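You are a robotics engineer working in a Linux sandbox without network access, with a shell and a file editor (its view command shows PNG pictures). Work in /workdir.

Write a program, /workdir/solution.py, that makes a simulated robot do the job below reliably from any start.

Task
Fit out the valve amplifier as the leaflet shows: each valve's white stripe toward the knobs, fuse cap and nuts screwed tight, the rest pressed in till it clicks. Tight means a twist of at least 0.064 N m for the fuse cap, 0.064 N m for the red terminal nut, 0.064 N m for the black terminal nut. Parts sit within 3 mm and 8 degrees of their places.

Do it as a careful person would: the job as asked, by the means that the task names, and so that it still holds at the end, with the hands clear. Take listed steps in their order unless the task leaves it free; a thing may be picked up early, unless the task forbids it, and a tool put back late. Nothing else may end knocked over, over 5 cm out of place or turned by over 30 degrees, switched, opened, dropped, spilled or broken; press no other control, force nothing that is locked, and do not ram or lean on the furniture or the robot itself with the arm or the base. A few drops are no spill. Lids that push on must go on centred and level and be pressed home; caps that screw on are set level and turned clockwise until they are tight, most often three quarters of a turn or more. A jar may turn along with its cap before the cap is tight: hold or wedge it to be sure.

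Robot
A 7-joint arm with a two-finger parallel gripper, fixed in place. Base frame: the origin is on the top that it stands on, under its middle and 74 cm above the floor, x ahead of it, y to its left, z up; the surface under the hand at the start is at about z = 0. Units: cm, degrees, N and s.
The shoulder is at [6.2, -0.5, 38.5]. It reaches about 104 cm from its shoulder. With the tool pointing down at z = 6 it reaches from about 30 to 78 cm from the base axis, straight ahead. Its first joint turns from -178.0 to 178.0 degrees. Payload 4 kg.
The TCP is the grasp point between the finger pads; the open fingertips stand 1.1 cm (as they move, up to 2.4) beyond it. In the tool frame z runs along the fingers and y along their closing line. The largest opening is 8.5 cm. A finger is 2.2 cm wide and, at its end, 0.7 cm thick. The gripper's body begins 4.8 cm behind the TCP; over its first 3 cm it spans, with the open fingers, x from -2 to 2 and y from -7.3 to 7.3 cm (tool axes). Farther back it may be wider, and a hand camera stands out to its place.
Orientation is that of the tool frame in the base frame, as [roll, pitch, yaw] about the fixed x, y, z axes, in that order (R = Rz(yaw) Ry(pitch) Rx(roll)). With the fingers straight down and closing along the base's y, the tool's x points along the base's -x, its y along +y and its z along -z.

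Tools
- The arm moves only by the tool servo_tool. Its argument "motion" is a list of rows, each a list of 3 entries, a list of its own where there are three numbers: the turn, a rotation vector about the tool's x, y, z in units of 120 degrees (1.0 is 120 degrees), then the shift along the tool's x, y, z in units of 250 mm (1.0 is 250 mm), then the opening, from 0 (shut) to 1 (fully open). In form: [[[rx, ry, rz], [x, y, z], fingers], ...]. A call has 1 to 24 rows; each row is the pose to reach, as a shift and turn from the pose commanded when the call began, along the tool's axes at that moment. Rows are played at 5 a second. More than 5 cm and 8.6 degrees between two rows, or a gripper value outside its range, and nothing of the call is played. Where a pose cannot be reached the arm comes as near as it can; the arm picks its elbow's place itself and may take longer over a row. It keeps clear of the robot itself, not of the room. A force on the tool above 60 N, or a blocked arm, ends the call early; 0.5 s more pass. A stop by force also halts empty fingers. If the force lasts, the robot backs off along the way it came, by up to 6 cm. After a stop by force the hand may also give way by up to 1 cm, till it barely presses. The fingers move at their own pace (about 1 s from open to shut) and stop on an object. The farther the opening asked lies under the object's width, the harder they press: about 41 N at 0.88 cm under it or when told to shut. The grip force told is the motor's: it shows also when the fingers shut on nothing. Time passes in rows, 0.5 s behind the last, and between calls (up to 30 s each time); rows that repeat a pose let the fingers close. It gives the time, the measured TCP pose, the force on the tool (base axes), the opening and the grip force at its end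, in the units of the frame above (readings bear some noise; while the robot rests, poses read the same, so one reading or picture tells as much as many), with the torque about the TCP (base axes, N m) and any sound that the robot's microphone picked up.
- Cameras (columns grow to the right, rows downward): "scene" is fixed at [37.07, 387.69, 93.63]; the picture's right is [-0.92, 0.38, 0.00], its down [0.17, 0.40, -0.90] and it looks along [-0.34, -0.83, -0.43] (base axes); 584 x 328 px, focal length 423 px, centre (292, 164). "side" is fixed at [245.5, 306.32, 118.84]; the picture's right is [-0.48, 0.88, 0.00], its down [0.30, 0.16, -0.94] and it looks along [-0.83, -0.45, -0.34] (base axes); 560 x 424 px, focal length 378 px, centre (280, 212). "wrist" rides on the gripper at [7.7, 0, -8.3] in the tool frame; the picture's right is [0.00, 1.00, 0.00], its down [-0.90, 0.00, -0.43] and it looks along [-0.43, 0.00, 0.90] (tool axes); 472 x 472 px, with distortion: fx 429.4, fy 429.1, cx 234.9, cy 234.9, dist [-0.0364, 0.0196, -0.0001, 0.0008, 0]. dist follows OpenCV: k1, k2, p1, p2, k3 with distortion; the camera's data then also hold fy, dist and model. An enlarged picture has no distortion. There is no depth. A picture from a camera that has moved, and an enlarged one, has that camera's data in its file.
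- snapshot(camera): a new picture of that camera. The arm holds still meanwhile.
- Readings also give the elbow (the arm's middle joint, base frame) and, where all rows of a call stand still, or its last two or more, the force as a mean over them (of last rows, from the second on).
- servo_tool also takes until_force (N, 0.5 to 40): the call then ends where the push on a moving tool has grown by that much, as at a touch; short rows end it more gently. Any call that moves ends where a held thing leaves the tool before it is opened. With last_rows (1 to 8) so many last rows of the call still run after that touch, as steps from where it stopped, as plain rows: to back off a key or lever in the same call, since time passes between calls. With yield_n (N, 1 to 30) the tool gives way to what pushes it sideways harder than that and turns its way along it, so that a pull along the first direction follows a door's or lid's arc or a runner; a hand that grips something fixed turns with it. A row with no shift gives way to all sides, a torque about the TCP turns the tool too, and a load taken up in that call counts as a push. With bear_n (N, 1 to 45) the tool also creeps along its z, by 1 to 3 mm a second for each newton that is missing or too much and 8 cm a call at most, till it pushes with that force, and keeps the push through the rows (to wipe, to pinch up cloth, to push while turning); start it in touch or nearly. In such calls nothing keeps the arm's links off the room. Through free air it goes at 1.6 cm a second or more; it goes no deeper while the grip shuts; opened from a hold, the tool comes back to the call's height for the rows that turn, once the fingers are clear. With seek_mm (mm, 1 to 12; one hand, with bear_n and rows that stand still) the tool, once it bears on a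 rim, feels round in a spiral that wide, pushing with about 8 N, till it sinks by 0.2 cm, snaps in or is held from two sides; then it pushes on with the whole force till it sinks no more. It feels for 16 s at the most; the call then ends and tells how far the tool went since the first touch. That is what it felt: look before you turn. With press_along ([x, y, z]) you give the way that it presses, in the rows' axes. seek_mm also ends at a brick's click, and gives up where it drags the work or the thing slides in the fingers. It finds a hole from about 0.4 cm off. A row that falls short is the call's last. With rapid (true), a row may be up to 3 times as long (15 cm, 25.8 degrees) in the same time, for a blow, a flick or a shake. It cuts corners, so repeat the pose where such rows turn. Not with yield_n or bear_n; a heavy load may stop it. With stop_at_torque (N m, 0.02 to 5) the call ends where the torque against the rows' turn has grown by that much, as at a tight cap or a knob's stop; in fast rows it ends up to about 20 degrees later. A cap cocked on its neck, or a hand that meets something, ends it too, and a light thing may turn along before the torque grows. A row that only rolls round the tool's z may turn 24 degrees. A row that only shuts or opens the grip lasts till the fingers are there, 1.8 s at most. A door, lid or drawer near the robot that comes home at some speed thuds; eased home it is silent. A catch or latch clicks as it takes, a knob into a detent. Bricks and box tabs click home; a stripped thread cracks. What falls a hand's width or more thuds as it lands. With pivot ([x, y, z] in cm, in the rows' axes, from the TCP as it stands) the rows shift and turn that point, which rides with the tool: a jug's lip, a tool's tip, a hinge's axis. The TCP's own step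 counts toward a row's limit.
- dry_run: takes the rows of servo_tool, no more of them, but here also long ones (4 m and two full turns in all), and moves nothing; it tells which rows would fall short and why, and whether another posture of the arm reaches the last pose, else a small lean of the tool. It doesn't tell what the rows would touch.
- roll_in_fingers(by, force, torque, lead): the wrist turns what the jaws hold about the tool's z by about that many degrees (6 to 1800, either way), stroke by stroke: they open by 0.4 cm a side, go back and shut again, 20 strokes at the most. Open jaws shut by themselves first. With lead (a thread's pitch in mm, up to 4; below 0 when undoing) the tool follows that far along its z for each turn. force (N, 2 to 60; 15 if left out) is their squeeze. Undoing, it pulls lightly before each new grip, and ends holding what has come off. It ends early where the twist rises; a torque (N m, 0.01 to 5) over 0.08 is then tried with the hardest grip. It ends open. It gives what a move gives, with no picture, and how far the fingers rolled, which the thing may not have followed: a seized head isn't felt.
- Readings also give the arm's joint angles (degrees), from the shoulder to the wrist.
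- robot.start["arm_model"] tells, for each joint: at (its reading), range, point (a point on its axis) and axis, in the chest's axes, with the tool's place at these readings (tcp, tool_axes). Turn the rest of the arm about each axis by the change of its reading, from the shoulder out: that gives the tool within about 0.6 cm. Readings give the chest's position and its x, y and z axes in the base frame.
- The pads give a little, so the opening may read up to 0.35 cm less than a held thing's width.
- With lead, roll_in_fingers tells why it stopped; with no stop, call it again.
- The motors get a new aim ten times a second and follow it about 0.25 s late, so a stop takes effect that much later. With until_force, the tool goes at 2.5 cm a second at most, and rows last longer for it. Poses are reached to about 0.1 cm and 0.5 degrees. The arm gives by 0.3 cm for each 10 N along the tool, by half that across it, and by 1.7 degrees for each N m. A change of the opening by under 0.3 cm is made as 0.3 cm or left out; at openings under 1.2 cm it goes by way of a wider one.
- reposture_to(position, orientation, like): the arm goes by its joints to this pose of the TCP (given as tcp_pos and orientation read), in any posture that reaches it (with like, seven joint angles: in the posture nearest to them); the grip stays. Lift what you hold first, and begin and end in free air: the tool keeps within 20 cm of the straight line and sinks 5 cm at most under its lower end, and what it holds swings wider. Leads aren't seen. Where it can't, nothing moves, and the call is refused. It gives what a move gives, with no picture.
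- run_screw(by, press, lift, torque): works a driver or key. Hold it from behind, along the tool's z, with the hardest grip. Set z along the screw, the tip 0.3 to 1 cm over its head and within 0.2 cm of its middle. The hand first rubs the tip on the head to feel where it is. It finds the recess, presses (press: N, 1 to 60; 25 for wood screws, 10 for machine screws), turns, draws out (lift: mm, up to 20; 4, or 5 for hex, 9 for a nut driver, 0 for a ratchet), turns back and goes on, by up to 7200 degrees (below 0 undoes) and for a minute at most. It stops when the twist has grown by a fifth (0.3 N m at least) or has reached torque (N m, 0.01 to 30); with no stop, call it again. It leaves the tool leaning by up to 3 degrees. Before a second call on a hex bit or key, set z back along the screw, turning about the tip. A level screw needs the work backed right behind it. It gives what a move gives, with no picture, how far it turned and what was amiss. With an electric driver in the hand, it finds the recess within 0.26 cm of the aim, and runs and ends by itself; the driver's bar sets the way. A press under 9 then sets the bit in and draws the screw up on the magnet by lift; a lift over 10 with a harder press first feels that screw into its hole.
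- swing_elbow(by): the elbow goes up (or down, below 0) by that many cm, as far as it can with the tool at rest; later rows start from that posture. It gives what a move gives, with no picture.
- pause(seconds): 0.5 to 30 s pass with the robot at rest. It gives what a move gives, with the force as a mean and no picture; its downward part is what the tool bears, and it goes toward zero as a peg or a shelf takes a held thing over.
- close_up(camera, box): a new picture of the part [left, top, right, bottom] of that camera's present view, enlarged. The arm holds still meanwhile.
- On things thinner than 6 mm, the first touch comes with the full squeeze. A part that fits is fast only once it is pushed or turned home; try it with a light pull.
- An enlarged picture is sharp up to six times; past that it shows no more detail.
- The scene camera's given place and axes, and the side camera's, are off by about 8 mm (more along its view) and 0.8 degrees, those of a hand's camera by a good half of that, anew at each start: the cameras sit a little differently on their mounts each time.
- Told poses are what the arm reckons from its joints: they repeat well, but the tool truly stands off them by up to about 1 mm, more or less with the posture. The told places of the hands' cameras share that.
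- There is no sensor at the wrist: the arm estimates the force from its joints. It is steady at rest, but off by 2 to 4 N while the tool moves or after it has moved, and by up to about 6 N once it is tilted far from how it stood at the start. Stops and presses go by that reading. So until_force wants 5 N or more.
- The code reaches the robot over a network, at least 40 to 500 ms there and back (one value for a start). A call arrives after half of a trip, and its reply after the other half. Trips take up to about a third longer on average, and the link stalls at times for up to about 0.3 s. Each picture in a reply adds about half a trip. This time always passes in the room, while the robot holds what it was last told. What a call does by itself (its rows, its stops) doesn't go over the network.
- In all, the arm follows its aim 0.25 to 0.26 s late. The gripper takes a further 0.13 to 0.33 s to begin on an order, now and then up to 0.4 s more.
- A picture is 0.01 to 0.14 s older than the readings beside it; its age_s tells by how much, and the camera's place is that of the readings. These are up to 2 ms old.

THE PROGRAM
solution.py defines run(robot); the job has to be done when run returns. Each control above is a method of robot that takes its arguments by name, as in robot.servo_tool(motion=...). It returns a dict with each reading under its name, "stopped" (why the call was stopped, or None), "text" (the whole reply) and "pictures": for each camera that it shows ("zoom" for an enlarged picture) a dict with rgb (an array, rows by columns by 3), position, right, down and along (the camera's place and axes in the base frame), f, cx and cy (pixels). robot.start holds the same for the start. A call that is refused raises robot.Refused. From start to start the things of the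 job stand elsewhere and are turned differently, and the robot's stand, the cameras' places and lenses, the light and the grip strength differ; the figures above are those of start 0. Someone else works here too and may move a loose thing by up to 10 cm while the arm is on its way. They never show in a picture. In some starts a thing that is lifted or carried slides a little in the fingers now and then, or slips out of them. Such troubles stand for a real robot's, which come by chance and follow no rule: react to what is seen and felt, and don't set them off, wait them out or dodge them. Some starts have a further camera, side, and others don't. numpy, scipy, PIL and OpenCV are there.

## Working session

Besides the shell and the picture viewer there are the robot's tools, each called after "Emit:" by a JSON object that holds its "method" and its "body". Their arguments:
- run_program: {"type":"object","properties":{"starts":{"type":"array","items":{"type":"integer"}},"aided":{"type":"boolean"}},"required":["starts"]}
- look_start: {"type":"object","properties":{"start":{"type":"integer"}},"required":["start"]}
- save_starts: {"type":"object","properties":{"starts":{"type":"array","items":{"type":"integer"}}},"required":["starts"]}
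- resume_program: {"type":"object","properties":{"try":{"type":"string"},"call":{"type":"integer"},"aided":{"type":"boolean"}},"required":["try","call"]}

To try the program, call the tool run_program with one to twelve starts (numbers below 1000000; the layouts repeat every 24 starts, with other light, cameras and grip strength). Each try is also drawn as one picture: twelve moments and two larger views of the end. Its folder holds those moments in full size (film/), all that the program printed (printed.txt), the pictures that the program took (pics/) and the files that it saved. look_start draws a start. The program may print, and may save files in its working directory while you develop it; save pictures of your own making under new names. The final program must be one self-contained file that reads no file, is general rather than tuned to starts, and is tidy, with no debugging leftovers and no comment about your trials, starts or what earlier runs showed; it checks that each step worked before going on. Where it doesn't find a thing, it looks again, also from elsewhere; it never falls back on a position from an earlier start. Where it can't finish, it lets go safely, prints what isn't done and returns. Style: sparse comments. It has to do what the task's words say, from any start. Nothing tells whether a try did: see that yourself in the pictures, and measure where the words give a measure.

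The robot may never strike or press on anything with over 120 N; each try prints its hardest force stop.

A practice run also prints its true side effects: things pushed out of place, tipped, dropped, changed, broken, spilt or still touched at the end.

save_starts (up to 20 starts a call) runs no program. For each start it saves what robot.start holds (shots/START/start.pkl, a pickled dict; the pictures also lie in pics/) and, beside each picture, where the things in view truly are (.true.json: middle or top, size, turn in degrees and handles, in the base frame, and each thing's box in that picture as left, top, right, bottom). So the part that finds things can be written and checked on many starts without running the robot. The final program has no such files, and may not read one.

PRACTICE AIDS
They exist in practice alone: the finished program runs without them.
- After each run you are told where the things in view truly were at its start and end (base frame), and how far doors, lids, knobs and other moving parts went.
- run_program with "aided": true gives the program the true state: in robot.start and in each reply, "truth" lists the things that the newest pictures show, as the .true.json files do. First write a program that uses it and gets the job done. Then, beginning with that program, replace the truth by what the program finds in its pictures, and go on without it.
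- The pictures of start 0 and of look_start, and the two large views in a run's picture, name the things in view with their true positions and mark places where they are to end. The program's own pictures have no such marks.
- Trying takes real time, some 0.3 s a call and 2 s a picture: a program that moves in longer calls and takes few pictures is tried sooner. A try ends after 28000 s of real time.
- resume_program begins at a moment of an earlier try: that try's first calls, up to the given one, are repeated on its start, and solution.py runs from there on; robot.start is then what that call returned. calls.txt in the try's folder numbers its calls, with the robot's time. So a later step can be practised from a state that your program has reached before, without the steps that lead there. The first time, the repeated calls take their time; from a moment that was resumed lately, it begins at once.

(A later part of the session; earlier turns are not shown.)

```bash
cd /workdir; cat src/60_find.py src/62_look.py src/64_grip.py
```

```text
# ---------------------------------------------------------------- finding the parts

def wood_shade(views, world):
    P = apply(world.amp.pose, lattice(np.arange(-50, 40.), np.arange(-30, 34.)).reshape(-1, 3))
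    seen = []
    for view in views:
        view.shut_out(world.bodies())
        row, column, shows = view.read(P)
        seen.append(view.shades()[row[shows], column[shows]])
    return np.median(np.vstack(seen), 0)


def rating(views, P):
    """The evidence for each colour at the points, as a mean over the views that show them, and how many do."""
    total, count = np.zeros(P.shape[:-1] + (len(COLOURS),)), np.zeros(P.shape[:-1])
    for view in views:
        row, column, shows = view.read(P)
        total[shows] += view.evidence[row[shows], column[shows]]
        count += shows
    return total / np.maximum(count, 1)[..., None], count


def likeness(skin, poses, views):
    """How well the colours of a skin show at each of the poses, from -1 to 1."""
    total, weight = np.zeros(len(poses)), np.full(len(poses), skin.weights.sum() / 30)
    middles = apply(poses, skin.middle)
    for view in views:
        near = view.holds(view.project(middles), -2 * view.scale(middles)[:, None])
        if near.any():
            W = apply(poses[near], skin.points)
            N, back = skin.normals @ np.swapaxes(poses[near, :3, :3], 1, 2), unit(view.eye - W)
            facing = (N * back).sum(-1)
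            row, column, shows = view.read(W)
            w = skin.weights * np.maximum(facing - .3, 0) * shows
            if skin.shiny:
                w *= np.where(2 * facing * N[..., 2] < back[..., 2], .03, 1)
            total[near] += (w * view.evidence[row, column, skin.paint]).sum(1)
            weight[near] += w.sum(1)
    return total / weight


def climb(skin, pose, views, step, swing):
    """Shifts and turns pose on the bench till the skin shows best; swing is degrees for each cm of step."""
    moves = np.array([twist([x, y, 0, 0, 0, 0]) for x in (0, -1, 1) for y in (0, -1, 1)])
    while step > .1:
        pivot = frame(apply(pose, skin.middle))
        spins = turn(EZ, step * swing * np.array([0, -1, 1] if swing else [0]))
        tries = (pivot @ frame(step * moves[:, None, :3, 3]) @ spins @ inv(pivot) @ pose).reshape(-1, 4, 4)
        scores = likeness(skin, tries, views)
        best = scores.argmax()
        if scores[best] < scores[0] + .003:
            step /= 2
        pose = tries[best]
    return pose, scores[best]


def candidates(kind, tilt, cells, views, world):
    """Likely poses of a part that stands (tilt 0) or lies (90) on one of the cells."""
    rest = kind.rest(tilt)
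    colours = [kind.solids[0].colour] if tilt == 90 else kind.colours
    key = apply(rest, kind.solids[0].centre if tilt == 90 else EZ * kind.height * .85)
    cells = cells[::2, ::2] if kind.radius > 1.4 else cells
    cells = cells[rating(views, cells + EZ * key[2])[0][..., [COLOURS.index(c) for c in colours]].max(-1) > .1]
    spins = np.arange(0, 360, 20) if tilt == 90 else np.arange(0, 1 if kind.round else 90, 15)
    poses = (frame(cells)[:, None] @ turn(EZ, spins) @ rest).reshape(-1, 4, 4)
    if len(poses):
        poses = poses[world.fixed(apply(poses, np.outer([.2, .5, .8], EZ * kind.height))).min(1) > .3 * kind.radius]
    scores = np.hstack([likeness(kind.skin, some, views) for some in np.array_split(poses, len(poses) // 1500 + 1)])
    found = []
    while len(found) < 6 and len(poses) and scores.max() > -.1:
        pose = poses[scores.argmax()]
        found.append(Part(kind, *climb(kind.skin, pose, views, .5, 12 * (len(spins) > 1))))
        scores[norm(apply(poses, kind.solids[0].centre) - apply(pose, kind.solids[0].centre)) < 1.6 * kind.radius] = -1
    return [p for p in found if world.fixed(apply(p.pose, kind.hull)).min() > -.8]


def explain(views, body):
    for view in views:
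        for s in body.solids:
            view.evidence[view.silhouette(apply(body.pose, s.hull(.8)), .12 * view.scale(body.pose[:3, 3]))] = -.01


def detect(views, cells, kinds, world, known):
    """The parts on the cells. The one that explains the most goes first and hides its pixels from the rest."""
    def judge(part):
        part.score = likeness(part.kind.skin, part.pose[None], views)[0] + .2 * (part in known) + .2 * part.checked

    parts = []
    for tall in (True, False):
        found = [part for kind in kinds if (kind.height > 4) == tall
                 for tilt in ((0, 90) if kind.round and tall else (0,)) for part in candidates(kind, tilt, cells, views, world)]
        found += [p for p in known if (p.kind.height > 4) == tall]
        for p in found:
            judge(p)
        while found := [p for p in found if p.score > .3]:
            best = max(found, key=lambda p: p.score * p.kind.skin.area ** .25)
            parts.append(best)
            explain(views, best)
            found = [p for p in found if p is not best and best.distance(apply(p.pose, p.kind.hull)).min() > -.5]
            for p in found:
                if norm(p.middle - best.middle) < 20:
                    judge(p)
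    return parts


def find_fixtures(world, views):
    """Places the walls, the leaflet and the valve holder, which stand round the amplifier."""
    amp = world.amp.pose
    ends = []
    for strip in (lattice(np.arange(-15, 30.), np.arange(30, 70, .5))[..., [1, 0, 2]],
                  lattice(np.arange(-50, -25.), np.arange(25, 65, .5))):
        rates, count = rating(views, apply(amp, strip))
        wooden = np.where(count > 0, rates[..., -1], -.2).mean(1)
        ends.append(strip[np.cumsum(wooden).argmax(), 0])
    world.fence(ends[0][0], ends[1][1])
    pose = world.leaflet.pose
    tries = [fit_edges(LEAFLET[:1], pose @ frame((x, y, 0)), views, pose, [1.5, 1.5, .01, .01, .01, 3], .8, step=.7)
             for x in (0, -2, 2) for y in (0, -1.5)]
    world.leaflet.pose = max(tries, key=lambda t: t[1])[0]


def find_holder(world, views):
    """Finds the holder by its pits, which are dark spots in wood."""
    dark, count = np.zeros((2, *world.open_bench.shape))
    for view in views:
        grey, px = view.shades()[..., 0], view.f / view.eye[2]
        row, column, shows = view.read(world.cells + 1.6 * EZ)
        dark += shows * (cv2.GaussianBlur(grey, (0, 0), 1.5 * px) - cv2.GaussianBlur(grey, (0, 0), .4 * px))[row, column]
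        count += shows
    wooden = cv2.blur(np.float32(rating(views, world.cells + 1.6 * EZ)[0][..., -1] > 0), (11, 11))
    dark = np.sqrt(np.maximum(dark, 0) / np.maximum(count, 1)) * world.open_bench * (wooden > .5)
    best = 0, None
    for yaw in range(-60, 61, 3):
        shifts = np.int32((PITS @ rot(EZ, yaw).T / CELL).round())
        score = sum(np.roll(dark, (-y, -x), (0, 1)) for x, y, _ in shifts)
        if score.max() > best[0]:
            best = score.max(), frame(world.cells.reshape(-1, 3)[score.argmax()], world.amp.pose[:3, :3] @ rot(EZ, yaw))
    if best[0] > 1.2:
        pose, share = fit_edges(HOLDER, best[1], views, best[1], [.6, .6, .003, .01, .01, 3], .6, world.parts, .4)
        if share > .25:
            world.holder = Body(HOLDER, pose)
            if not any(p.kind is FUSE for p in world.parts):
                world.parts.append(Part(FUSE, pose @ frame(FUSE_PIT), 1))


def rate(world, views):
    for view in views:
        view.shut_out([body for body in world.bodies(loose=False) if body is not world.holder])
        view.weigh(world.wood)
    if world.holder:
        explain(views, Body(HOLDER[1:], world.holder.pose))


def rescan(world, views, middle, radius):
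    """Brings the loose parts and the clutter round middle up to date."""
    rate(world, views)
    known = [p for p in world.parts if not p.seat and p.kind is not FUSE and norm((p.middle - middle)[:2]) < radius
             and rating(views, p.middle[None] + EZ * p.kind.radius)[1][0]]
    world.parts = [p for p in world.parts if p not in known]
    for part in world.parts:
        explain(views, part)
    seen = (rating(views, world.cells + EZ)[1] > 0) & (norm(world.cells - middle * [1, 1, 0]) < radius + 5)
    seen &= world.open_bench
    found = detect(views, np.where(seen[..., None], world.cells, -1000), [k for k in KINDS if k is not FUSE], world, known)
    world.parts += [f for f in found if all(p.distance(f.middle[None])[0] > .3 for p in world.parts)]
    world.clutter.mark(seen, rating(views, world.cells + .8 * EZ)[0][..., -1] < -.3)
# ---------------------------------------------------------------- close looks

def refit(world, part, views, shift, lift, tip):
    """Fits the part's edges; it may shift along the bench, lift from it and tip by about so much."""
    if 45 < part.tilt < 135:
        loose = [lift, shift, shift, 12 * shift, tip, .01]
    else:
        loose = [shift, shift, lift, tip, tip, .01 if part.kind.round else 12 * shift]
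    others = [b for b in world.bodies() if b is not part and b is not world.walls and b.distance(part.middle[None], 15) < 15]
    others = [b for b in others if not isinstance(b, Part) or norm(b.middle - part.middle) > 1]
    pivot = part.pose @ frame(EZ * part.kind.height / 2)
    step = np.clip(part.kind.radius / 8, .08, .25)
    part.pose, share = fit_edges(part.solids, part.pose, views, pivot, loose, min(shift, .6 * part.kind.radius), others, step)
    return share


def measure(world, part, views):
    """Fits the part freely and then, if it seems to rest on a level top, as resting there."""
    kind = part.kind
    share = refit(world, part, views, .5, .5, 3 if kind.height > 4 and kind.round else .01)
    tilt = 90 * round(part.tilt / 90)
    rest = turn(EZ, heading(part.pose[:3, 2] if tilt == 90 else part.pose[:3, 0]) + 180 * (tilt == 180)) @ kind.rest(tilt)
    offset = part.middle - apply(rest, EZ * kind.height / 2)
    level = min((0, .4, 1.6, DECK) if kind.keyed and tilt == 0 else (0, 1.6, DECK), key=lambda z: abs(z - offset[2]))
    if abs(level - offset[2]) < .3 and angle(rest[:3, 2], part.pose[:3, 2]) < 3:
        part.pose = frame([*offset[:2], level]) @ rest
        share = refit(world, part, views, .15, .02, .5 if kind.keyed and tilt == 90 else .01)
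    return share


def look_at(drive, point, along=None):
    """Views of a place from above and aslant, the second along a line if one is given."""
    ways = slanted(50, np.arange(0, 360, 15))
    costs = 0 if along is None else (90 - np.abs(angle(ways * [1, 1, 0], along) - 90)) / 8
    ways, costs = np.vstack([ways, unit(ways + .45 * EZ)]), np.r_[costs + np.zeros(24), costs + np.full(24, 2)]
    views = []
    for options in (from_above(), (ways, costs)):
        with suppress(Trouble):
            drive.aim(point, 24, *options)
            views.append(drive.picture(point, 19))
    if not views:
        raise Trouble("no place to look from")
    rescan(drive.world, views, point, 5)
    return views


def turned_over(part):
    return part.pose @ frame(EZ * part.kind.height, rot(EY, 180))


def tell_ends(part, views):
    """Turns a shield end for end if need be: only its top has the small hole."""
    signs = []
    for sign, pose in ((1, part.pose), (-1, turned_over(part))):
        end = apply(pose, EZ * part.kind.height)
        facing = [view for view in views if unit(view.eye - end) @ pose[:3, 2] > .25]
        if facing:
            share = fit_edges(CAN[1:], pose, facing, frame(end), [.06] * 3 + [.01] * 3, .12, step=.1)[1]
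            signs.append(sign * (share - .55))
    if sum(signs) < 0:
        part.pose = turned_over(part)
    return abs(sum(signs)) > .1


def stripe_angle(part, view):
    """Where round its axis a valve's stripe shows, as a turn from where it is thought to be."""
    turns = np.arange(-180, 180.)
    out = rot(EZ, turns) @ -EY
    P = apply(part.pose, out[:, None] * (part.solids[0].r[0] + .02) + np.outer(np.linspace(1.5, 3.2, 9), EZ))
    white = np.median(np.log(view.sample(np.float32(view.rgb), view.project(P))[..., :2].min(-1) + 10), 1)
    facing = angle(out, apply(inv(part.pose), view.eye) * [1, 1, 0])
    core = np.mean([np.roll(white, k) for k in range(-3, 4)], 0)
    rise = np.where(facing < 62, core - np.maximum(np.roll(core, 13), np.roll(core, -13)), 0)
    if rise.max() > .3:
        near = (rise.argmax() + np.arange(-13, 14)) % 360
        weights = np.clip(white[near] - (core[near[13]] - .6 * rise.max()), 0, .3 * rise.max())
        return turns[near[13]] + np.average(np.arange(-13, 14), weights=weights), facing[near[13]]


def find_stripe(drive, part, views):
    """Walks round an upright valve till its stripe shows from the front, and turns its frame to match."""
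    base, headings = apply(part.pose, 2.4 * EZ), np.arange(0, 360, 15)
    view, seen, hint = views[-1], [], None
    for _ in range(6):
        seen.append(heading(view.eye - base))
        copy = Part(part.kind, part.pose)
        refit(drive.world, copy, [view], .1, .05, .01)
        if found := stripe_angle(copy, view):
            part.pose = part.pose @ turn(EZ, found[0])
            if found[1] < (25 if hint is None else 45):
                part.keyed = True
                return
            hint = heading(-part.pose[:3, 1])
        if hint is None:
            costs = -np.minimum(np.abs(wrap(headings[:, None] - seen)).min(1), 110) / 15
        else:
            costs = np.abs(wrap(headings - hint)) / 8
        ways = np.vstack([slanted(55, headings), slanted(40, headings)])
        others = [p for p in drive.world.parts if p is not part]
        costs = np.r_[costs, costs + 1.5] + [20 * hidden(base[None], base + 22 * way, others)[0] for way in ways]
        drive.aim(base, 22, ways, costs)
        view = drive.picture(part.middle, part.kind.height + 2)


def examine(drive, guess, kind):
    """Looks closely where a part of that kind is thought to be and gives what is there, or None."""
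    world = drive.world
    views = look_at(drive, guess.middle, guess.pose[:3, 2] if kind is SHIELD and 45 < guess.tilt < 135 else None)
    near = [p for p in world.parts if not p.seat and p.kind in (kind, LOOKALIKES.get(kind))]
    part = min(near, key=lambda p: norm(p.middle - guess.middle), default=None)
    if not part or norm(part.middle - guess.middle) > 3:
        return None
    rivals = [part]
    if part.kind in LOOKALIKES:
        rivals.append(Part(LOOKALIKES[part.kind], part.pose, part.score))
    if kind is COVER:
        rivals.append(Part(kind, part.pose @ turn(EZ, 90), part.score))
    shares = [measure(world, rival, views) for rival in rivals]
    world.parts.remove(part)
    part = rivals[np.argmax(shares)]
    if max(shares) < .3:
        return None
    world.parts.append(part)
    part.checked = True
    if kind is SHIELD and not tell_ends(part, views):
        return None
    if kind.keyed and part.tilt < 10:
        find_stripe(drive, part, views)
    return part


def follow_amplifier(drive):
    """Finds the amplifier again, with all that is fitted to it."""
    world, pose = drive.world, drive.world.amp.pose
    for distance, reach in ((50, 1.2), (30, .5)):
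        drive.aim(apply(pose, DECK * EZ), distance, *from_above())
        view = drive.picture()
        pose, share = max((fit_edges(CHASSIS, seed, [view], seed, np.multiply([2, 2, .001, .01, .01, 4], reach), reach, step=.4)
                           for seed in [pose, *spot_amplifier(view)]), key=lambda found: found[1])
    if share > .25:
        for part in world.parts:
            if part.seat:
                part.pose = pose @ inv(world.amp.pose) @ part.pose
        world.amp.pose = pose


def sight_amplifier(drive):
    """The amplifier's pose as it shows from here, which takes in the arm's error in this posture."""
    world, view = drive.world, drive.picture()
    others = [p for p in world.parts if p.seat] + [STAND, drive.held]
    pivot = frame(drive.held.middle * [1, 1, 0] + DECK * EZ)
    pose, share = fit_edges(CHASSIS, world.amp.pose, [view], pivot, [.1, .1, .03, .01, .01, .1], .3, others)
    if share < .25:
        raise Shifted("the amplifier isn't where it was")
    return pose
# ---------------------------------------------------------------- how a part sits in the fingers

def edge_pixels(view):
    """The edges in a picture that aren't the hand's, and the direction of each as one of eight."""
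    view.shut_out([])
    soft = cv2.GaussianBlur(view.soft, (0, 0), 1.2)
    dx, dy = (np.int16(100 * cv2.Sobel(soft, -1, *order)) for order in ((1, 0), (0, 1)))
    rows, columns = np.nonzero((cv2.Canny(dx, dy, 80, 160, L2gradient=True) > 0) & (view.depth > 0))
    doubled = ((dx[rows, columns] + 1j * dy[rows, columns]) ** 2).sum(1)
    return np.stack([columns, rows], 1), np.int32(np.round(np.angle(doubled) * 4 / np.pi)) % 8


class Imprint:
    """The edges that a part shows when it has just been gripped, as points on it."""

    def __init__(self, part, view):
        uv, ways = edge_pixels(view)
        k = np.nonzero(view.silhouette(apply(part.pose, part.kind.hull), .15 * view.scale(part.middle))[uv[:, 1], uv[:, 0]])[0]
        k = k[::len(k) // 400 + 1]
        depths = norm(part.middle - view.eye) + np.arange(-7, 7, .05)
        P = view.eye + unit(view.rays(uv[k]))[:, None] * depths[:, None]
        gap = np.maximum(part.distance(P, .3), 0)
        on = gap.min(1) < .15
        self.points, self.ways = apply(inv(part.pose), P[np.arange(len(P)), gap.argmin(1)][on]), ways[k][on]

    def find(self, pose, view):
        """The part's pose in the view: the one given, unless it shows clearly that it has slid between the pads."""
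        uv, ways = edge_pixels(view)
        gaps = np.ones((8, *view.depth.shape), np.uint8)
        for spread in (-1, 0, 1):
            gaps[(ways + spread) % 8, uv[:, 1], uv[:, 0]] = 0
        gaps = np.array([cv2.distanceTransform(gap, cv2.DIST_L2, 3) for gap in gaps])
        pivot = view.tool @ frame(EZ * (tip(view.opening) - 1))

        def slid(x):
            return pivot @ frame(x * [1, 0, 1], rot(EY, 15 * x[..., 1])) @ inv(pivot) @ pose

        def scores(x, blur, stride=1):
            row, column, shows = view.read(apply(slid(x), self.points[::stride]))
            met = np.where(shows, np.exp(-(gaps[self.ways[::stride], row, column] / blur) ** 2), .15)
            return met.sum(-1) / (met.shape[-1] + 1) - .02 * norm(x)

        def polish(x, steps):
            for step in steps:
                tries = x + step * cube
                score = scores(tries, max(1.5, step * px))
                x = tries[score.argmax()]
            return score.max(), x

        px, cube = view.scale(pivot[:3, 3]), np.array(list(product((0, -1, 1), repeat=3)))
        grid = np.array(list(product(np.linspace(-1.8, 1.8, 19), repeat=3)))
        seeds = [*grid[np.argsort(-scores(grid, .15 * px, 2))[:30]], np.zeros(3)]
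        best, x = max((polish(seed, np.repeat([.12, .06, .03, .015], 3)) for seed in seeds), key=lambda found: found[0])
        still = polish(np.zeros(3), [.04, .02, .02])[0]
        note_slip(x, best, still)
        return slid(x) if best > max(still + .12, .25) else pose
```

```bash
cd /workdir; cat src/65_plan.py src/70_handle.py
```

```text
# ---------------------------------------------------------------- choosing a grip

Hold = namedtuple("Hold", "cost tool width")
Stance = namedtuple("Stance", "cost tool opening rise posture")
Plan = namedtuple("Plan", "cost hold taking leaving goal")
CLEAR = 13.5
# Ways to come down: how much wider than the part, how far to one side of it, and a cost.
GAPES = [(2.2, 0, 0), (1.2, 0, .4), (.6, 0, 1.5), (2.2, .75, 3), (2.2, -.75, 3)]


@cache
def holds(kind):
    """The grips on a part, as the tool's pose in its frame; they lean about the closing line."""
    if kind.height > 4:
        depths, leans = {1.5: 0, .9: .6, .45: 2, .1: 7, -.3: 14}, np.array([0, 10, 20, 30, 45, 60, 70, 80, 90, 105, 120, 135])
    else:
        depths, leans = {.65: 0, .4: .5, .15: 1.2}, np.array([0, 10, 18, 24, 30, 37, 45, 60, 90])
    asides, spins = (0, -.4, .4) if kind.thread else (0,), (0,) if kind.round else (0, 90)
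    found = []
    for (k, height), depth, lean, aside, spin in product(enumerate(kind.holds), depths, {*leans, *-leans}, asides, spins):
        width = kind.width(height, spin)
        tool = frame(EZ * height, rot(EZ, spin) @ rot(EY, 180 + lean)) @ frame((aside, 0, depth - tip(width)))
        P, margins = hand_balls(round(width, 1))
        if (Body(kind.solids).distance(apply(tool, P)) > 2 * margins - .3).all():
            found.append(Hold(1.5 * k + depths[depth] + 2 * abs(aside) + .3 * (lean < 0), tool, width))
    return found


def crowding(world, tools, opening, rises, part, skip):
    """Grows as the hand, on its way down to each of the tool poses, comes near things; infinite where it touches."""
    P, margins = hand_balls(round(opening, 1))
    W = apply(raised(tools[:, None], np.array(rises)), P)
    spare = world.distance(W, 1.3, skip) - margins
    cost = (np.maximum(1 - spare / .7, 0) ** 2).sum(2).max(1) / 6
    cost += 1.5 * np.maximum(.25 - world.clutter.distance(W[:, 0]), 0).sum(1)
    if part:
        spare = np.minimum(spare, part.distance(W, 1.3) - margins)
    return np.where(spare.min((1, 2)) > 0, cost, np.inf)


def hold_tools(part, hold, ease):
    """The tool's pose at each spin of the hold about the part's axis, and a cost for leaning by more than ease."""
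    tools = part.pose @ turn(EZ, part.kind.spins) @ hold.tool
    lean, roll = angle(tools[:, :3, 2], -EZ), 90 - angle(tools[:, :3, 1], EZ)
    return tools, np.where((lean < 92) & (np.abs(roll) < 40), (lean / ease) ** 2 + (roll / 18) ** 2, np.inf)


def stances(drive, part, hold, ease, skip):
    """The best way to come down on the part with the hold, for each of its spins."""
    world, arm = drive.world, drive.arm
    middles, leaning = hold_tools(part, hold, ease)
    tools, costs, openings = middles.copy(), np.full(len(middles), np.inf), np.zeros(len(middles))
    closed = {}
    for wider, aside, extra in GAPES if part is skip else GAPES[:3]:
        shifted, opening = middles @ frame(aside * EY), min(hold.width + wider, OPEN)
        k = np.nonzero(leaning + extra < costs)[0]
        if len(k) and aside not in closed:
            closed[aside] = leaning.copy()
            closed[aside][k] += crowding(world, shifted[k], hold.width, [0], None, skip)
        if len(k) and len(k := k[closed[aside][k] + extra < costs[k]]):
            cost = closed[aside][k] + extra + crowding(world, shifted[k], opening, [0, 1.5, 3.5, 6, 9], part, skip)
            k, cost = k[cost < costs[k]], cost[cost < costs[k]]
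            tools[k], costs[k], openings[k] = shifted[k], cost, opening
    found = [Stance(np.inf, *[None] * 4)] * len(tools)
    left = np.nonzero(costs < np.inf)[0]
    k, q = arm.postures(tools[left]) if len(left) else (left, None)
    if len(k):
        k, total = left[k], costs[left[k]] + arm.strain(q)
        lowest = apply(tools[k], hand_balls(round(hold.width, 1))[0])[..., 2].min(1)
        lowest = np.minimum(lowest, apply(part.pose, part.kind.hull)[:, 2].min())
        rise = max(CLEAR, part.kind.entry + 2.5) - lowest
        good = world.room(*arm.balls(q)[1:]) > 0
        for share, extra in ((.2, np.inf), (.45, 6), (.7, 3), (1, 0)):
            q, fine = arm.follow(q, raised(tools[k], share * rise))
            good &= fine & (world.room(*arm.balls(q)[1:]) > 0)
            cost = np.where(good & (lowest + share * rise > apply(part.pose, part.kind.hull)[:, 2].max() * (share < 1)),
                            total + extra + drive.effort(q) / 4, np.inf)
            for n in np.nonzero(cost < np.inf)[0]:
                if cost[n] < found[k[n]].cost:
                    found[k[n]] = Stance(cost[n], tools[k[n]], openings[k[n]], share * rise[n], q[n])
    return found


def plan(drive, part, goals, limit=np.inf):
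    """The cheapest grip that takes the part to one of the goals, if it costs less than limit."""
    kind, best, takings = part.kind, None, {}
    fitting = any(goal.seat for goal in goals)
    ease = 22 if fitting else 50
    options = [hold._replace(cost=hold.cost + drive.whim * drive.dice.random()) for hold in holds(kind)]
    options = [(hold.cost + hold_tools(part, hold, 50)[1].min(), hold) for hold in options]
    options = [(cost + hold_tools(goal, hold, ease)[1].min(), hold, goal) for cost, hold in options for goal in goals]
    for least, hold, goal in sorted(options, key=lambda option: option[0]):
        if least + (2 if best else 0) >= limit:
            break
        if id(hold) not in takings:
            takings[id(hold)] = stances(drive, part, hold, 50, part)
        taking = takings[id(hold)]
        if hold.cost + min(s.cost for s in taking) >= limit:
            continue
        leaving = stances(drive, goal, hold, ease, part)
        first, second = (np.array([s.cost for s in ends]) for ends in (taking, leaving))
        if fitting and kind.thread:
            second += sum(np.roll(second == np.inf, k) * (3, 1, .3)[abs(k) - 1] for k in (-3, -2, -1, 1, 2, 3))
        costs = hold.cost + first[:, None] + second
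        if fitting and kind.keyed:
            # The glass has flats, and the jaws hold it best on those.
            costs = np.where(np.eye(len(costs)), costs + .7 * (kind.spins % 36 != 0), np.inf)
        a, b = np.unravel_index(costs.argmin(), costs.shape)
        if costs[a, b] < limit:
            limit, best = costs[a, b], Plan(costs[a, b], hold, taking[a], leaving[b], goal)
    return best


def replan(drive, goals):
    """The cheapest way to one of the goals for the part that is held, as it now sits in the fingers."""
    part = drive.held
    hold = Hold(0, inv(part.grasp), part.width)
    plans = [Plan(stance.cost, hold, None, stance, goal) for goal in goals
             for stance in stances(drive, goal, hold, 22 if goal.seat else 50, None)[:1 if goal.seat and part.kind.keyed else None]]
    best = min(plans, key=lambda way: way.cost, default=None)
    return best if best and best.cost < np.inf else None


def open_spots(world, skip):
    """Places on the bench with much room round them, at an easy reach and well inside its edge."""
    cells = apply(world.amp.pose, lattice(np.arange(-52, 36, 2), np.arange(-26, 32, 2)).reshape(-1, 3)) * [1, 1, 0]
    room = np.minimum(world.distance(cells + EZ, 9, skip, floor=False), world.clutter.distance(cells + EZ) + 1)
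    worth = room + world.distance(cells + 12 * EZ, 20, skip, floor=False) / 4 - np.abs(norm(cells - 6 * EX) - 45) / 8
    spots = []
    for k in np.argsort(-worth):
        if len(spots) < 3 and room[k] > 4 and all(norm(cells[k] - spot) > 8 for spot in spots):
            spots.append(cells[k])
    return spots


def lying_at(world, part, spots):
    """Ways for the part to lie at the spots, with its top toward where the hand has room to lean."""
    ways, found = slanted(55, np.arange(0, 360, 30)), []
    for spot in spots[:2]:
        room = world.distance(spot + ways[:, None] * np.arange(8, 33, 4)[:, None], 12, part, floor=False).min(1)
        room -= np.abs(norm((spot + 30 * ways - 6 * EX)[:, :2]) - 55) / 10
        found += [Part(part.kind, frame(spot) @ turn(EZ, heading(way)) @ part.kind.rest(90))
                  for way in ways[np.argsort(-room)[:2]]]
    return found


def detour(drive, part):
    """A way to set the part down in the open, upright if it can be."""
    spots = open_spots(drive.world, part)
    upright = plan(drive, part, [Part(part.kind, frame(spot)) for spot in spots])
    lying = lying_at(drive.world, part, spots) if part.tilt > 45 else []
    return plan(drive, part, lying, upright.cost - 7 if upright else np.inf) or upright
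# ---------------------------------------------------------------- handling

SQUEEZE = 1.2


def lower(drive, T, force=10, step=1.):
    """Comes down to T and tells how far short of it a touch stopped the hand."""
    drive.line(T, step, until_force=force)
    return drive.tool[2, 3] - T[2, 3]


def centred(grasp, kind):
    """A part's pose in the tool's frame once the jaws have closed on it."""
    axis = unit(grasp[:3, 2] * [1, 0, 1])
    R = Rotation.align_vectors([axis], [grasp[:3, 2]])[0].as_matrix() @ grasp[:3, :3]
    if not kind.round:
        R = R @ rot(EZ, wrap(4 * heading(R[1])) / 4)
    middle = EZ * kind.holds[0]
    return frame(apply(grasp, middle) * [1, 0, 1], R) @ frame(-middle)


def check_place(drive, part):
    """Refines the pose of a part that lies just under the hand."""
    before, view = part.pose, drive.picture(part.middle, part.kind.height + 5)
    rate(drive.world, [view])
    share = refit(drive.world, part, [view], .2, .03, .01)
    if share < .25 or share < .6 and likeness(part.kind.skin, part.pose[None], [view])[0] < -.2:
        part.pose = before
        raise Trouble(f"the {part.kind.name} has moved")


def held_picture(drive):
    part = drive.held
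    part.pose = drive.tool @ part.grasp
    return drive.picture(part.middle, part.kind.height + 5)


def take(drive, part, way):
    """Comes down on the part and grips it."""
    kind, stance, before = part.kind, way.taking, part.pose
    drive.grip(stance.opening)
    drive.travel([stance.posture])
    fingers = apply(stance.tool, hand_balls(round(stance.opening, 1))[0])
    gap = min(apply(part.pose, kind.hull)[:, 2].max() + .8 - fingers[:, 2].min(), stance.rise)
    if lower(drive, raised(stance.tool, gap)) > .5:
        raise Trouble("something is in the way")
    if not part.seat:
        check_place(drive, part)
    tool = part.pose @ inv(before) @ stance.tool
    drive.settle(raised(tool, gap))
    if lower(drive, tool) > .4:
        raise Trouble("something is in the way")
    drive.settle(tool)
    drive.grip(max(way.hold.width - SQUEEZE, 0))
    if not max(way.hold.width - .5, .3) < drive.opening < way.hold.width + .25:
        part.seat = None
        raise Trouble(f"the grip on the {kind.name} failed")
    part.grasp, part.width, drive.held = centred(inv(drive.tool) @ part.pose, kind), way.hold.width, part
    drive.world.parts.remove(part)
    part.imprint = Imprint(part, held_picture(drive))


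def has_slid(drive):
    """Sees how the part sits in the fingers, and tells whether that has changed much."""
    part, view = drive.held, held_picture(drive)
    before, part.pose = part.pose, part.imprint.find(part.pose, view)
    part.grasp = inv(drive.tool) @ part.pose
    return norm((part.pose - before)[:3, 3]) > .3 or angle(part.pose[:3, 2], before[:3, 2]) > 3


def carry(drive, way, height):
    """Brings what is held to that height over its goal. Gives the way, which is a new one if the part slid."""
    drive.line(raised(drive.tool, way.taking.rise if way.taking else 0))
    for _ in range(4):
        drive.travel([way.leaving.posture])
        if lower(drive, raised(way.leaving.tool, min(height, way.leaving.rise))) > .5:
            raise Trouble("something is in the way")
        if not has_slid(drive):
            return way
        drive.rise(CLEAR)
        if not (way := replan(drive, [way.goal])):
            break
    raise Trouble("the part slid in the fingers")


def target(drive, way):
    """The tool's pose, nearest to the planned one, that puts the held part exactly at its goal."""
    kind = drive.held.kind
    spins = [0] if kind.keyed and way.goal.seat else np.arange(0, 360, .5) if kind.round else kind.spins
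    tools = way.goal.pose @ turn(EZ, spins) @ inv(drive.held.grasp)
    return tools[(tools[:, :3, :3] * way.leaving.tool[:3, :3]).sum((1, 2)).argmax()]


def let_go(drive, opening):
    part, drive.held = drive.held, None
    part.pose, part.score = drive.tool @ part.grasp, 2
    drive.world.parts.append(part)
    drive.grip(opening)


def set_down(drive, way):
    way = carry(drive, way, 3)
    tool = target(drive, way)
    drive.settle(raised(tool, 1))
    if lower(drive, raised(tool, -1.5), 6, .4) > 2.2:
        raise Trouble("it didn't come to rest on the bench")
    let_go(drive, way.leaving.opening)
    drive.line(raised(drive.tool, way.leaving.rise))


def down_by(drive, depth):
    return raised(drive.tool, -depth)


def feel_in(drive, goal, home, slack):
    """Brings the part down into its seat, to about slack over home, which is the tool's pose with the part fitted."""
    kind = goal.kind
    drive.settle(raised(home, kind.entry - kind.home + .5))
    if lower(drive, raised(home, -.1), 7, .5) > slack:
        drive.rows([drive.tool] * 3, bear_n=10, seek_mm=5, press_along=(-drive.tool[2, :3]).tolist())
    if drive.tool[2, 3] - home[2, 3] > slack + .2:
        raise Trouble(f"the {kind.name} doesn't go in")
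    drive.held.seat = goal.seat


def press(drive):
    """Presses down, harder step by step, till it clicks, and takes the load off again."""
    for _ in range(8):
        if "snap" in drive.heard or drive.force[2] > 45:
            break
        drive.line(down_by(drive, .25))
        note_press(drive)
    if drive.force[2] > 8:
        drive.line(down_by(drive, (4 - drive.force[2]) / 36))
    return "snap" in drive.heard


def free_turn(drive, axis, opening, drop):
    """How far the hand can turn about the upright axis, clockwise and the other way."""
    reach, turns = [], np.arange(4, 89, 4)
    for way in (-1, 1):
        tools = axis @ turn(EZ, way * turns) @ inv(axis) @ drive.tool
        clear = np.min([crowding(drive.world, raised(tools, -drop), w, [0, drop], None, None) < np.inf
                        for w in (drive.held.width, opening)], 0)
        q, done = drive.q[None], 0
        for degrees, tool, free in zip(turns, tools, clear):
            q, good = drive.arm.follow(q, raised(tool, -drop / 2))
            if not (free and good[0] and drive.world.room(*drive.arm.balls(q)[1:])[0] > 0):
                break
            done = degrees
        reach.append(done)
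    return reach


def arc(drive, axis, degrees, drop=0.):
    count = int(abs(degrees) / 8.2) + 1
    share = np.r_[np.arange(1, count + 1), count] / count
    return raised(axis @ turn(EZ, degrees * share) @ inv(axis) @ drive.tool, -drop * share)


def twist_about(drive, axis):
    return drive.torque[2] + np.cross((drive.tool - axis)[:3, 3] / 100, drive.force)[2]


def screw_on(drive, goal, home):
    """Sets the part on its thread and turns it clockwise, stroke by stroke, till the fingers slip on it."""
    part, (length, pitch) = drive.held, goal.kind.thread
    axis = frame((home @ part.grasp)[:3, 3])
    forward, back = free_turn(drive, axis, part.width + .7, drive.tool[2, 3] - home[2, 3])
    if (stroke := forward + back) < 16:
        raise Trouble("no room to turn")
    drive.rows(arc(drive, axis, back))
    start = axis @ turn(EZ, back) @ inv(axis) @ home
    if not part.seat:
        feel_in(drive, goal, start, length + .12)
    height, posture, twists = drive.tool[2, 3] - start[2, 3], drive.q, [0, 0]
    for _ in range(4500 // stroke):
        drop = np.clip(height, 0, pitch * stroke / 360)
        drive.grip(part.width - SQUEEZE)
        drive.rows(arc(drive, axis, -stroke, drop + .1))
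        loaded, height = twist_about(drive, axis), height - drop
        drive.grip(part.width + .7)
        twists.append(loaded - twist_about(drive, axis))
        note_turn(drive, stroke * (len(twists) - 2), loaded, twist_about(drive, axis))
        if min(twists[-3:]) > .07 and np.mean(twists[-3:]) > .13:
            drive.rows(arc(drive, axis, forward))
            return True
        drive.rows(arc(drive, axis, stroke))
        drive.line(raised(start, height))
        if np.abs(drive.q - posture).max() > 20:
            break
    drive.rows(arc(drive, axis, -back))
    return False


def fit(drive, way):
    """Puts what is held into its seat, unless it is there, and makes it fast."""
    world, part, kind = drive.world, drive.held, drive.held.kind
    if part.seat:
        home = down_by(drive, part.pose[2, 3] - way.goal.pose[2, 3])
    else:
        way = carry(drive, way, kind.entry - kind.home + 2)
        home = sight_amplifier(drive) @ inv(world.amp.pose) @ target(drive, way)
    drive.heard = ""
    if kind.thread:
        part.fast = screw_on(drive, way.goal, home)
    else:
        if not part.seat:
            feel_in(drive, way.goal, home, .35)
        part.fast = press(drive) or kind is FUSE
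    if not part.fast:
        raise Trouble(f"the {kind.name} isn't fast")
    let_go(drive, min(way.leaving.opening, part.width + (.7 if kind.thread else 1.2)))
    drive.line(raised(drive.tool, way.leaving.rise))
    note_fit(drive, part, way, part.fast)
    part.pose = way.goal.pose
```

```bash
cd /workdir; cat src/80_job.py dev/dbg.py dev/off.py dev/ed.py dev/lg.sh dev/sec.sh dev/build.sh
```

```text
# ---------------------------------------------------------------- the job

def get_to_know(drive):
    world = drive.world
    drive.line(raised(drive.tool, max(0, 40 - drive.tool[2, 3])))
    amp, view = find_amplifier(drive)
    world.furnish(amp)
    views = [view]
    calibrate(drive, views)
    world.furnish(world.amp.pose)
    views = views[:3] + survey(drive) + survey(drive, 45)
    world.wood = wood_shade(views, world)
    for view in views:
        view.shut_out([STAND, world.amp])
        view.weigh(world.wood)
    find_fixtures(world, views)
    rate(world, views)
    find_holder(world, views)
    rescan(world, views, np.zeros(3), 200)
    world.explored = True


def look_everywhere(drive):
    world, views = drive.world, survey(drive) + survey(drive, 45)
    rate(world, views)
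    find_holder(world, views)
    rescan(world, views, np.zeros(3), 200)


def fetch(drive, kind):
    """A loose part of that kind, measured closely. Looks round where it was and then everywhere, if need be."""
    world, lost, surveyed = drive.world, None, False

    def promise(part):
        return part.score + 2 * (part.kind is kind) + (lost is not None and norm(part.middle - lost) < 14)

    for _ in range(12):
        guess = max((p for p in world.parts if not p.seat and (p.kind is kind or p.kind is LOOKALIKES.get(kind) and not p.checked)),
                    key=promise, default=None)
        if not guess:
            if surveyed:
                break
            look_everywhere(drive)
            surveyed = True
        elif not (part := examine(drive, guess, kind)):
            lost = guess.middle
            drive.aim(lost * [1, 1, 0], 40, *from_above())
            rescan(world, [drive.picture()], lost, 16)
        elif part.kind is kind:
            return part
    raise Missing(f"no {kind.name} is in sight")


def make_room(drive, part):
    """Puts one of the part's neighbours aside."""
    gaps = {p: part.distance(apply(p.pose, p.kind.hull), 9).min() for p in drive.world.parts if p is not part and not p.seat}
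    for guess in sorted(gaps, key=gaps.get)[:3]:
        if gaps[guess] < 7 and (other := examine(drive, guess, guess.kind)) and (way := detour(drive, other)):
            take(drive, other, way)
            return set_down(drive, way)
    raise Trouble(f"no way to grip the {part.kind.name}")


def advance(drive, kind, place):
    """Takes a part to its seat, or nearer to it."""
    world = drive.world
    part = next((p for p in world.parts if p.kind is kind and p.seat == place), None) or fetch(drive, kind)
    seat = Part(kind, world.amp.pose @ frame((*place, kind.home)))
    seat.seat = place

    def direct(limit):
        return plan(drive, part, [seat], limit + drive.whim) if part.keyed or not kind.keyed else None

    way = direct(np.inf) if part.seat else direct(20 if part.tilt < 45 else 7) or detour(drive, part) or direct(np.inf)
    if not way:
        return make_room(drive, part)
    take(drive, part, way)
    (fit if way.goal is seat else set_down)(drive, way)


def recover(drive):
    """Gets the hand empty and into free air."""
    world, part = drive.world, drive.held
    if part and not part.seat:
        with suppress(Trouble):
            drive.rise(CLEAR)
            has_slid(drive)
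            spots = open_spots(world, None)
            upright = [Part(part.kind, frame(spot)) for spot in spots]
            if way := replan(drive, upright) or replan(drive, lying_at(world, part, spots)):
                set_down(drive, way)
        if drive.held:
            with suppress(Trouble):
                lower(drive, down_by(drive, apply(drive.tool, drive.load()[0])[:, 2].min() + .5), 6)
    with suppress(Trouble):
        if drive.held:
            let_go(drive, min(part.width + .8, OPEN))
        elif drive.opening > drive.asked + .2:
            drive.grip(min(drive.opening + 1.2, OPEN))
        drive.rise(CLEAR + 2)


def steps_left(world):
    return [(kind, place) for kind, place in STEPS if not any(p.kind is kind and p.seat == place and p.fast for p in world.parts)]


def work(drive):
    tries = 0
    while (steps := steps_left(drive.world)) and tries < 12:
        try:
            advance(drive, *steps[0])
        except Missing:
            raise
        except Trouble as trouble:
            note_trouble(drive, trouble)
            drive.whim += 1
            recover(drive)
            if isinstance(trouble, Shifted):
                follow_amplifier(drive)
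        tries += 1
        if steps_left(drive.world) != steps:
            tries = drive.whim = 0


def run(robot):
    drive = Driver(robot, World())
    try:
        get_to_know(drive)
        work(drive)
    except Trouble as trouble:
        print(f"Stopped: {trouble}.")
    recover(drive)
    with suppress(Trouble):
        drive.rise(CLEAR + 12)
    if steps := steps_left(drive.world):
        print("Not done:", ", ".join(kind.name for kind, _ in steps))
import pickle as _pk, time as _tm, traceback as _tb
np.set_printoptions(precision=2,suppress=True,linewidth=200)
_S=dict(shots=[],t0=_tm.time(),log=None,drive=None,calls=0,truth=[],depth=0)
def L(*a):
    if _S['log'] is None: _S['log']=open('log.txt','w')
    print('[%d c%d p%d]'%(_tm.time()-_S['t0'],_S['calls'],len(_S['shots'])),*[round(float(x),2) if isinstance(x,(float,np.floating)) else x for x in a],file=_S['log'],flush=True)
class _R:
    def __init__(s,r): s.r=r; s.Refused=r.Refused; s.start=r.start
    def __getattr__(s,n):
        f=getattr(s.r,n)
        def g(**k):
            try: r=f(**k)
            except s.Refused as e: 
                d=_S['drive']
                if n!='reposture_to': L('REFUSED',n,str(e)[:200])
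                elif np.abs(d.q-k['like']).max()<15:
                    T=d.arm.forward(np.array([k['like']]))[0][0]; D=inv(d.tool)@T
                    t=s.r.dry_run(motion=[[(rotvec(D[:3,:3])/120).tolist(),(D[:3,3]/25).tolist(),d.asked/OPEN]])['text']
                    L('REFUSED',d.q.round(),np.round(k['like']),d.tool[:3,3].round(),np.round(k['position']),T[:3,2],t[:200].replace('\n',' '))
                raise
            _S['calls']+=1; d=_S['drive']
            if n=='close_up':
                p=dict(r['pictures']['zoom']); p['rgb']=cv2.imencode('.jpg',p['rgb'],[1,97])[1]
                _S['shots'].append(dict(pic=p,tool=d.tool,opening=d.opening,q=d.q,truth=r.get('truth'),held=d.held and (d.held.kind.name,d.held.grasp),parts=[(q.kind.name,q.pose,q.seat) for q in d.world.parts],call=_S['calls']))
                _S['truth']=r.get('truth') or []
            else:
                ex=[l[:150] for l in r['text'].split('\n') if l.split(':')[0] not in('time_s','tcp_pos','orientation','contact_force','ft_torque','opening','grip_force','joint angles','elbow','chest position','chest axes') and not l.startswith(('joints allow','mean','stops so far','hardest press'))]
                if n=='dry_run': L('   dry_run',r['text'][:80])
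                elif ex or (set(k)-{'motion','position','orientation','like'} and r['stopped']): L('    ',n,{a:b for a,b in k.items() if a in('until_force','bear_n')},r['tcp_pos'],'F',r['contact_force'],'w',r['opening'],*ex)
            return r
        return g
def _tr(part):
    T=[t for t in _S['truth'] if t['name']==part.kind.name]
    if T:
        t=min(T,key=lambda t:norm(part.middle-t['centre'])); return 'err',part.middle-t['centre'],'tilt',round(part.tilt,1),t['tilt'],'yaw',round(heading(part.pose[:3,0]),1),t['yaw']
    return (part.middle,round(part.tilt,1))
def _wrap(name,after):
    f=globals()[name]
    def g(*a,**k):
        r=f(*a,**k); after(r,*a,**k); return r
    globals()[name]=g
def _pl(p,*a,**k):
    if p: L(' plan %.1f'%p.cost,'goal',p.goal.pose[:3,3],round(p.goal.tilt),'hold',p.hold.tool[:3,3],'lean %d/%d'%(angle(p.taking.tool[:3,2],-EZ),angle(p.leaving.tool[:3,2],-EZ)),'open',p.taking.opening-p.hold.width,p.leaving.opening-p.hold.width)
_wrap('plan',_pl)
_wrap('examine',lambda r,d,g,k:L('EXAMINE',k.name,g.middle,*(('score',r.score,*_tr(r),r.keyed) if r else ['NONE'])))
_wrap('refit',lambda r,w,p,v,s,l,t:L('   refit',p.kind.name,s,'share',r,*_tr(p)))
_wrap('stripe_angle',lambda r,p,v:L('   stripe',r and np.array(r)))
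_wrap('take',lambda r,d,p,pl:L(' took w',d.opening,pl.hold.width))
_wrap('sight_amplifier',lambda r,d:L('  amp shift',apply(r@inv(d.world.amp.pose),d.held.middle*[1,1,0])-d.held.middle*[1,1,0]))
_wrap('feel_in',lambda r,d,k,h,s:L('  felt in',d.tool[:3,3]-h[:3,3],'F',d.force,d.heard))
_wrap('replan',lambda r,d,g:L(' replan',r and r.cost))
_wrap('free_turn',lambda r,*a:L('  free turn',np.array(r)))
_wrap('get_to_know',lambda r,d:L('KNOWN',d.mount,[(p.kind.name,p.middle.round().tolist(),round(p.tilt),round(float(p.score),2)) for p in d.world.parts]))
def note_slip(x,best,still):
    p=_S['drive'].held; L('  inhand SLID' if best>max(still+.12,.25) else '  inhand',x*[1,15,1],best,still,len(p.imprint.points),*_tr(p))
def note_turn(d,t,a,b): L('   turned',t,d.tool[2,3],'tq',a,b,a-b)
def note_press(d): L('   press',d.held.kind.name,d.tool[2,3],d.force[2],d.heard)
def note_fit(d,p,way,done):
    d.picture(p.middle,p.kind.height+6); g=Part(p.kind,way.goal.pose); L('FITTED',p.kind.name,done,'dz',p.pose[2,3]-g.pose[2,3],*_tr(g))
def note_trouble(d,t): L('TROUBLE',str(t)[:200])
import os as _os,glob as _gl,io as _io,zlib as _zl
class _P(_pk.Pickler):
    def persistent_id(s,o):
        if isinstance(o,Kind): return ('K',o.name)
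        if isinstance(o,_R): return ('R',)
        if type(o) in (Part,Body,World,Clutter,Round,Block,Arm,View,Driver,Imprint) : return None
        if isinstance(o,type) and o.__name__ in globals() and globals()[o.__name__] is o: return ('T',o.__name__)
class _U(_pk.Unpickler):
    def persistent_load(s,p): return [k for k in KINDS if k.name==p[1]][0] if p[0]=='K' else _S['R'] if p[0]=='R' else globals()[p[1]]
class _Late(BaseException): pass
_adv=advance
def advance(d,kind,place):
    if _tm.time()-_S['t0']>globals().get('LIMIT',4200): raise _Late()
    b=_io.BytesIO(); _P(b).dump(d); open('ck%04d'%_S['calls'],'wb').write(_zl.compress(b.getvalue(),1)); L('STEP',kind.name,place)
    return _adv(d,kind,place)
_run=run; _D=Driver.__init__
def _init(s,robot,world):
    if globals().get('RESUME'):
        r,c=RESUME; d=_U(_io.BytesIO(_zl.decompress(open(_gl.glob('/workdir/runs/%s/ck%04d'%(r,c))[0],'rb').read()))).load()
        s.__dict__.update(d.__dict__); s.note(robot.start); _S['calls']=c
        for p in s.world.parts: p.solids=p.kind.solids
        globals()['get_to_know']=lambda d:None
    else: _D(s,robot,world)
    _S['drive']=s
Driver.__init__=_init
def run(robot):
    _S['R']=_R(robot)
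    try: _run(_S['R'])
    except (Exception,_Late): L(_tb.format_exc()); print(_tb.format_exc()[-200:])
    finally:
        d=_S['drive']; L('END'); _pk.dump(dict(shots=_S['shots'],mount=d.mount,camera=d.camera,amp=d.world.amp and d.world.amp.pose,wood=d.world.wood,leaflet=d.world.leaflet and d.world.leaflet.pose,holder=d.world.holder and d.world.holder.pose,start={k:v for k,v in robot.start.items() if k!='pictures'}),open('data.pkl','wb'))
import glob,pickle,sys,time,os
for f in sorted(glob.glob('/workdir/src/*.py')): exec(compile(open(f).read(),f,'exec'))
np.set_printoptions(precision=2,suppress=True,linewidth=170)
RUN={int(d.split('start')[1]):d for d in glob.glob('/workdir/runs/018_*')+glob.glob('/workdir/runs/019_*')+glob.glob('/workdir/runs/020_*')}
def load(n,cal=True):
    d=pickle.load(open(RUN[n]+'/data.pkl','rb')); m=np.zeros(6)
    if cal: d['amp'],m=pickle.load(open('/workdir/dev/cal.pkl','rb'))[n]
    d['mount']=m; d['views']=[View(p,T,w,inv(T)@frame(p['position'],Rotation.from_matrix(np.array([p['right'],p['down'],p['along']]).T).as_matrix()),m) for p,T,w,q in d['shots']]
    T=[]
    for t in d['truth']:
        if not any(u['name']==t['name'] and norm(np.subtract(u['centre'],t['centre']))<1 for u in T): T.append(t)
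    d['truth']=T
    return d
def sheet(ims,n,f='/workdir/pics/t.png'):
    ims=[np.ascontiguousarray(np.clip(i,0,255).astype('u1')) for i in ims]
    while len(ims)%n: ims.append(0*ims[0])
    cv2.imwrite(f,np.vstack([np.hstack(ims[i:i+n]) for i in range(0,len(ims),n)])[...,::-1])
K={k.name:k for k in KINDS}
class Run:
    def __init__(s,r):
        s.dir=glob.glob('/workdir/runs/%s*'%r)[0]; s.d=pickle.load(open(s.dir+'/data.pkl','rb')); s.shots=s.d['shots']
    def view(s,k):
        x=s.shots[k]; p=dict(x['pic']); p['rgb']=cv2.imdecode(p['rgb'],1); return View(p,x['tool'],x['opening'],s.d['camera'] if 'camera' in s.d else inv(x['tool'])@frame(p['position'],Rotation.from_matrix(np.array([p['right'],p['down'],p['along']]).T).as_matrix()),s.d['mount'])
    def world(s,k):
        d=s.d; w=World(); w.furnish(d['amp']); w.fence(43,38); w.wood=d['wood']; w.leaflet.pose=d['leaflet']; w.explored=True
        w.holder=None if d['holder'] is None else Body(HOLDER,d['holder'])
        for a,T,seat in s.shots[k]['parts']:
            w.parts.append(Part(K[a],T)); w.parts[-1].seat=seat
        return w
    def drive(s,k):
        class R: start=dict(s.d['start'],pictures=pickle.load(open('/workdir/shots/0/start.pkl','rb'))['pictures'])
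        d=Driver(R,s.world(k)); d.q,d.tool,d.opening=s.shots[k]['q'],s.shots[k]['tool'],s.shots[k]['opening']; return d
    def show(s,ks,n=4,size=380,over=True,gain=1):
        ims=[]
        for k in ks:
            v=s.view(k); im=np.ascontiguousarray(cv2.resize(np.float32(v.rgb)*gain,(size,size))); x=s.shots[k]
            if over:
                for a,T in [(a,T) for a,T,_ in x['parts']]+([(x['held'][0],x['tool']@x['held'][1])] if x['held'] else []):
                    for p in outline(v,K[a].solids,T,[],.5)[1]: cv2.circle(im,tuple(np.int32(p*size/v.rgb.shape[0])),1,(255,255,0),-1)
            cv2.putText(im,str(k),(4,16),0,.55,(0,255,0),2); ims.append(im)
        sheet(ims,n)
import io,zlib
def ck(run,call=None):
    f=sorted(glob.glob('/workdir/runs/%s/ck*'%run)); f=f[-1] if call is None else [x for x in f if int(x[-4:])<=call][-1]
    class U(pickle.Unpickler):
        def persistent_load(s,p): return K[p[1]] if p[0]=='K' else None if p[0]=='R' else globals()[p[1]]
    d=U(io.BytesIO(zlib.decompress(open(f,'rb').read()))).load()
    for p in d.world.parts: p.solids=p.kind.solids
    return d
def note_slip(*a): note_slip.last=a
def sub(f,a,b):
    f='/workdir/'+(f if '/' in f else 'src/'+f); s=open(f).read(); assert s.count(a)==1,(f,s.count(a),a[:60]); open(f,'w').write(s.replace(a,b))
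def fn(f,start,end,new):
    f='/workdir/'+(f if '/' in f else 'src/'+f); s=open(f).read(); assert s.count(start)==1,(f,s.count(start),start); i=s.index(start); j=s.index(end,i+len(start)) if end else len(s); open(f,'w').write(s[:i]+new+s[j:])
#!/bin/bash
# usage: dev/lg.sh run start [grep-pattern] [width] [max lines]; compact log, repeats collapsed
f=$(ls -d /workdir/runs/$1_start$2)/log.txt
grep -E "${3:-TROUBLE|FITTED|NONE|Error|END|thud|replan}" $f | sed -e 's/the force on the tool changed by as much as was asked.*/touch/; s/  */ /g; s/transformer //; s/terminal //' | uniq -f3 -c | sed 's/^ *1 //; s/^ *//' | cut -c1-${4:-130} | head -${5:-45}
#!/bin/bash
# usage: dev/sec.sh run start from-regex lines [exclude-regex] [width]
sed -e 's/the force on the tool changed by as much as was asked.*/touch/; s/  */ /g; s/stops so far[^N]*N//; s/transformer //; s/terminal //; s/servo_tool //; s/until_force/uf/; s/stopped in row [0-9]*: //' /workdir/runs/$1_start$2/log.txt | sed -n "/$3/,\$p" | grep -v -E "${5:-press |turned |stripe|amp shift}" | head -$4 | sed 's/^\[[0-9]* /[/' | cut -c1-${6:-150}
#!/bin/bash
# usage: dev/build.sh [extra files]
cd /workdir; cat src/*.py "$@" > /tmp/all.py
python3 - "$@" <<'P'
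import glob,sys
parts=[open(f).read().strip('\n') for f in sorted(glob.glob('/workdir/src/*.py'))+sys.argv[1:]]
open('/workdir/solution.py','w').write('\n\n\n'.join(parts)+'\n')
P
python3 -m py_compile solution.py; rm -rf __pycache__
```

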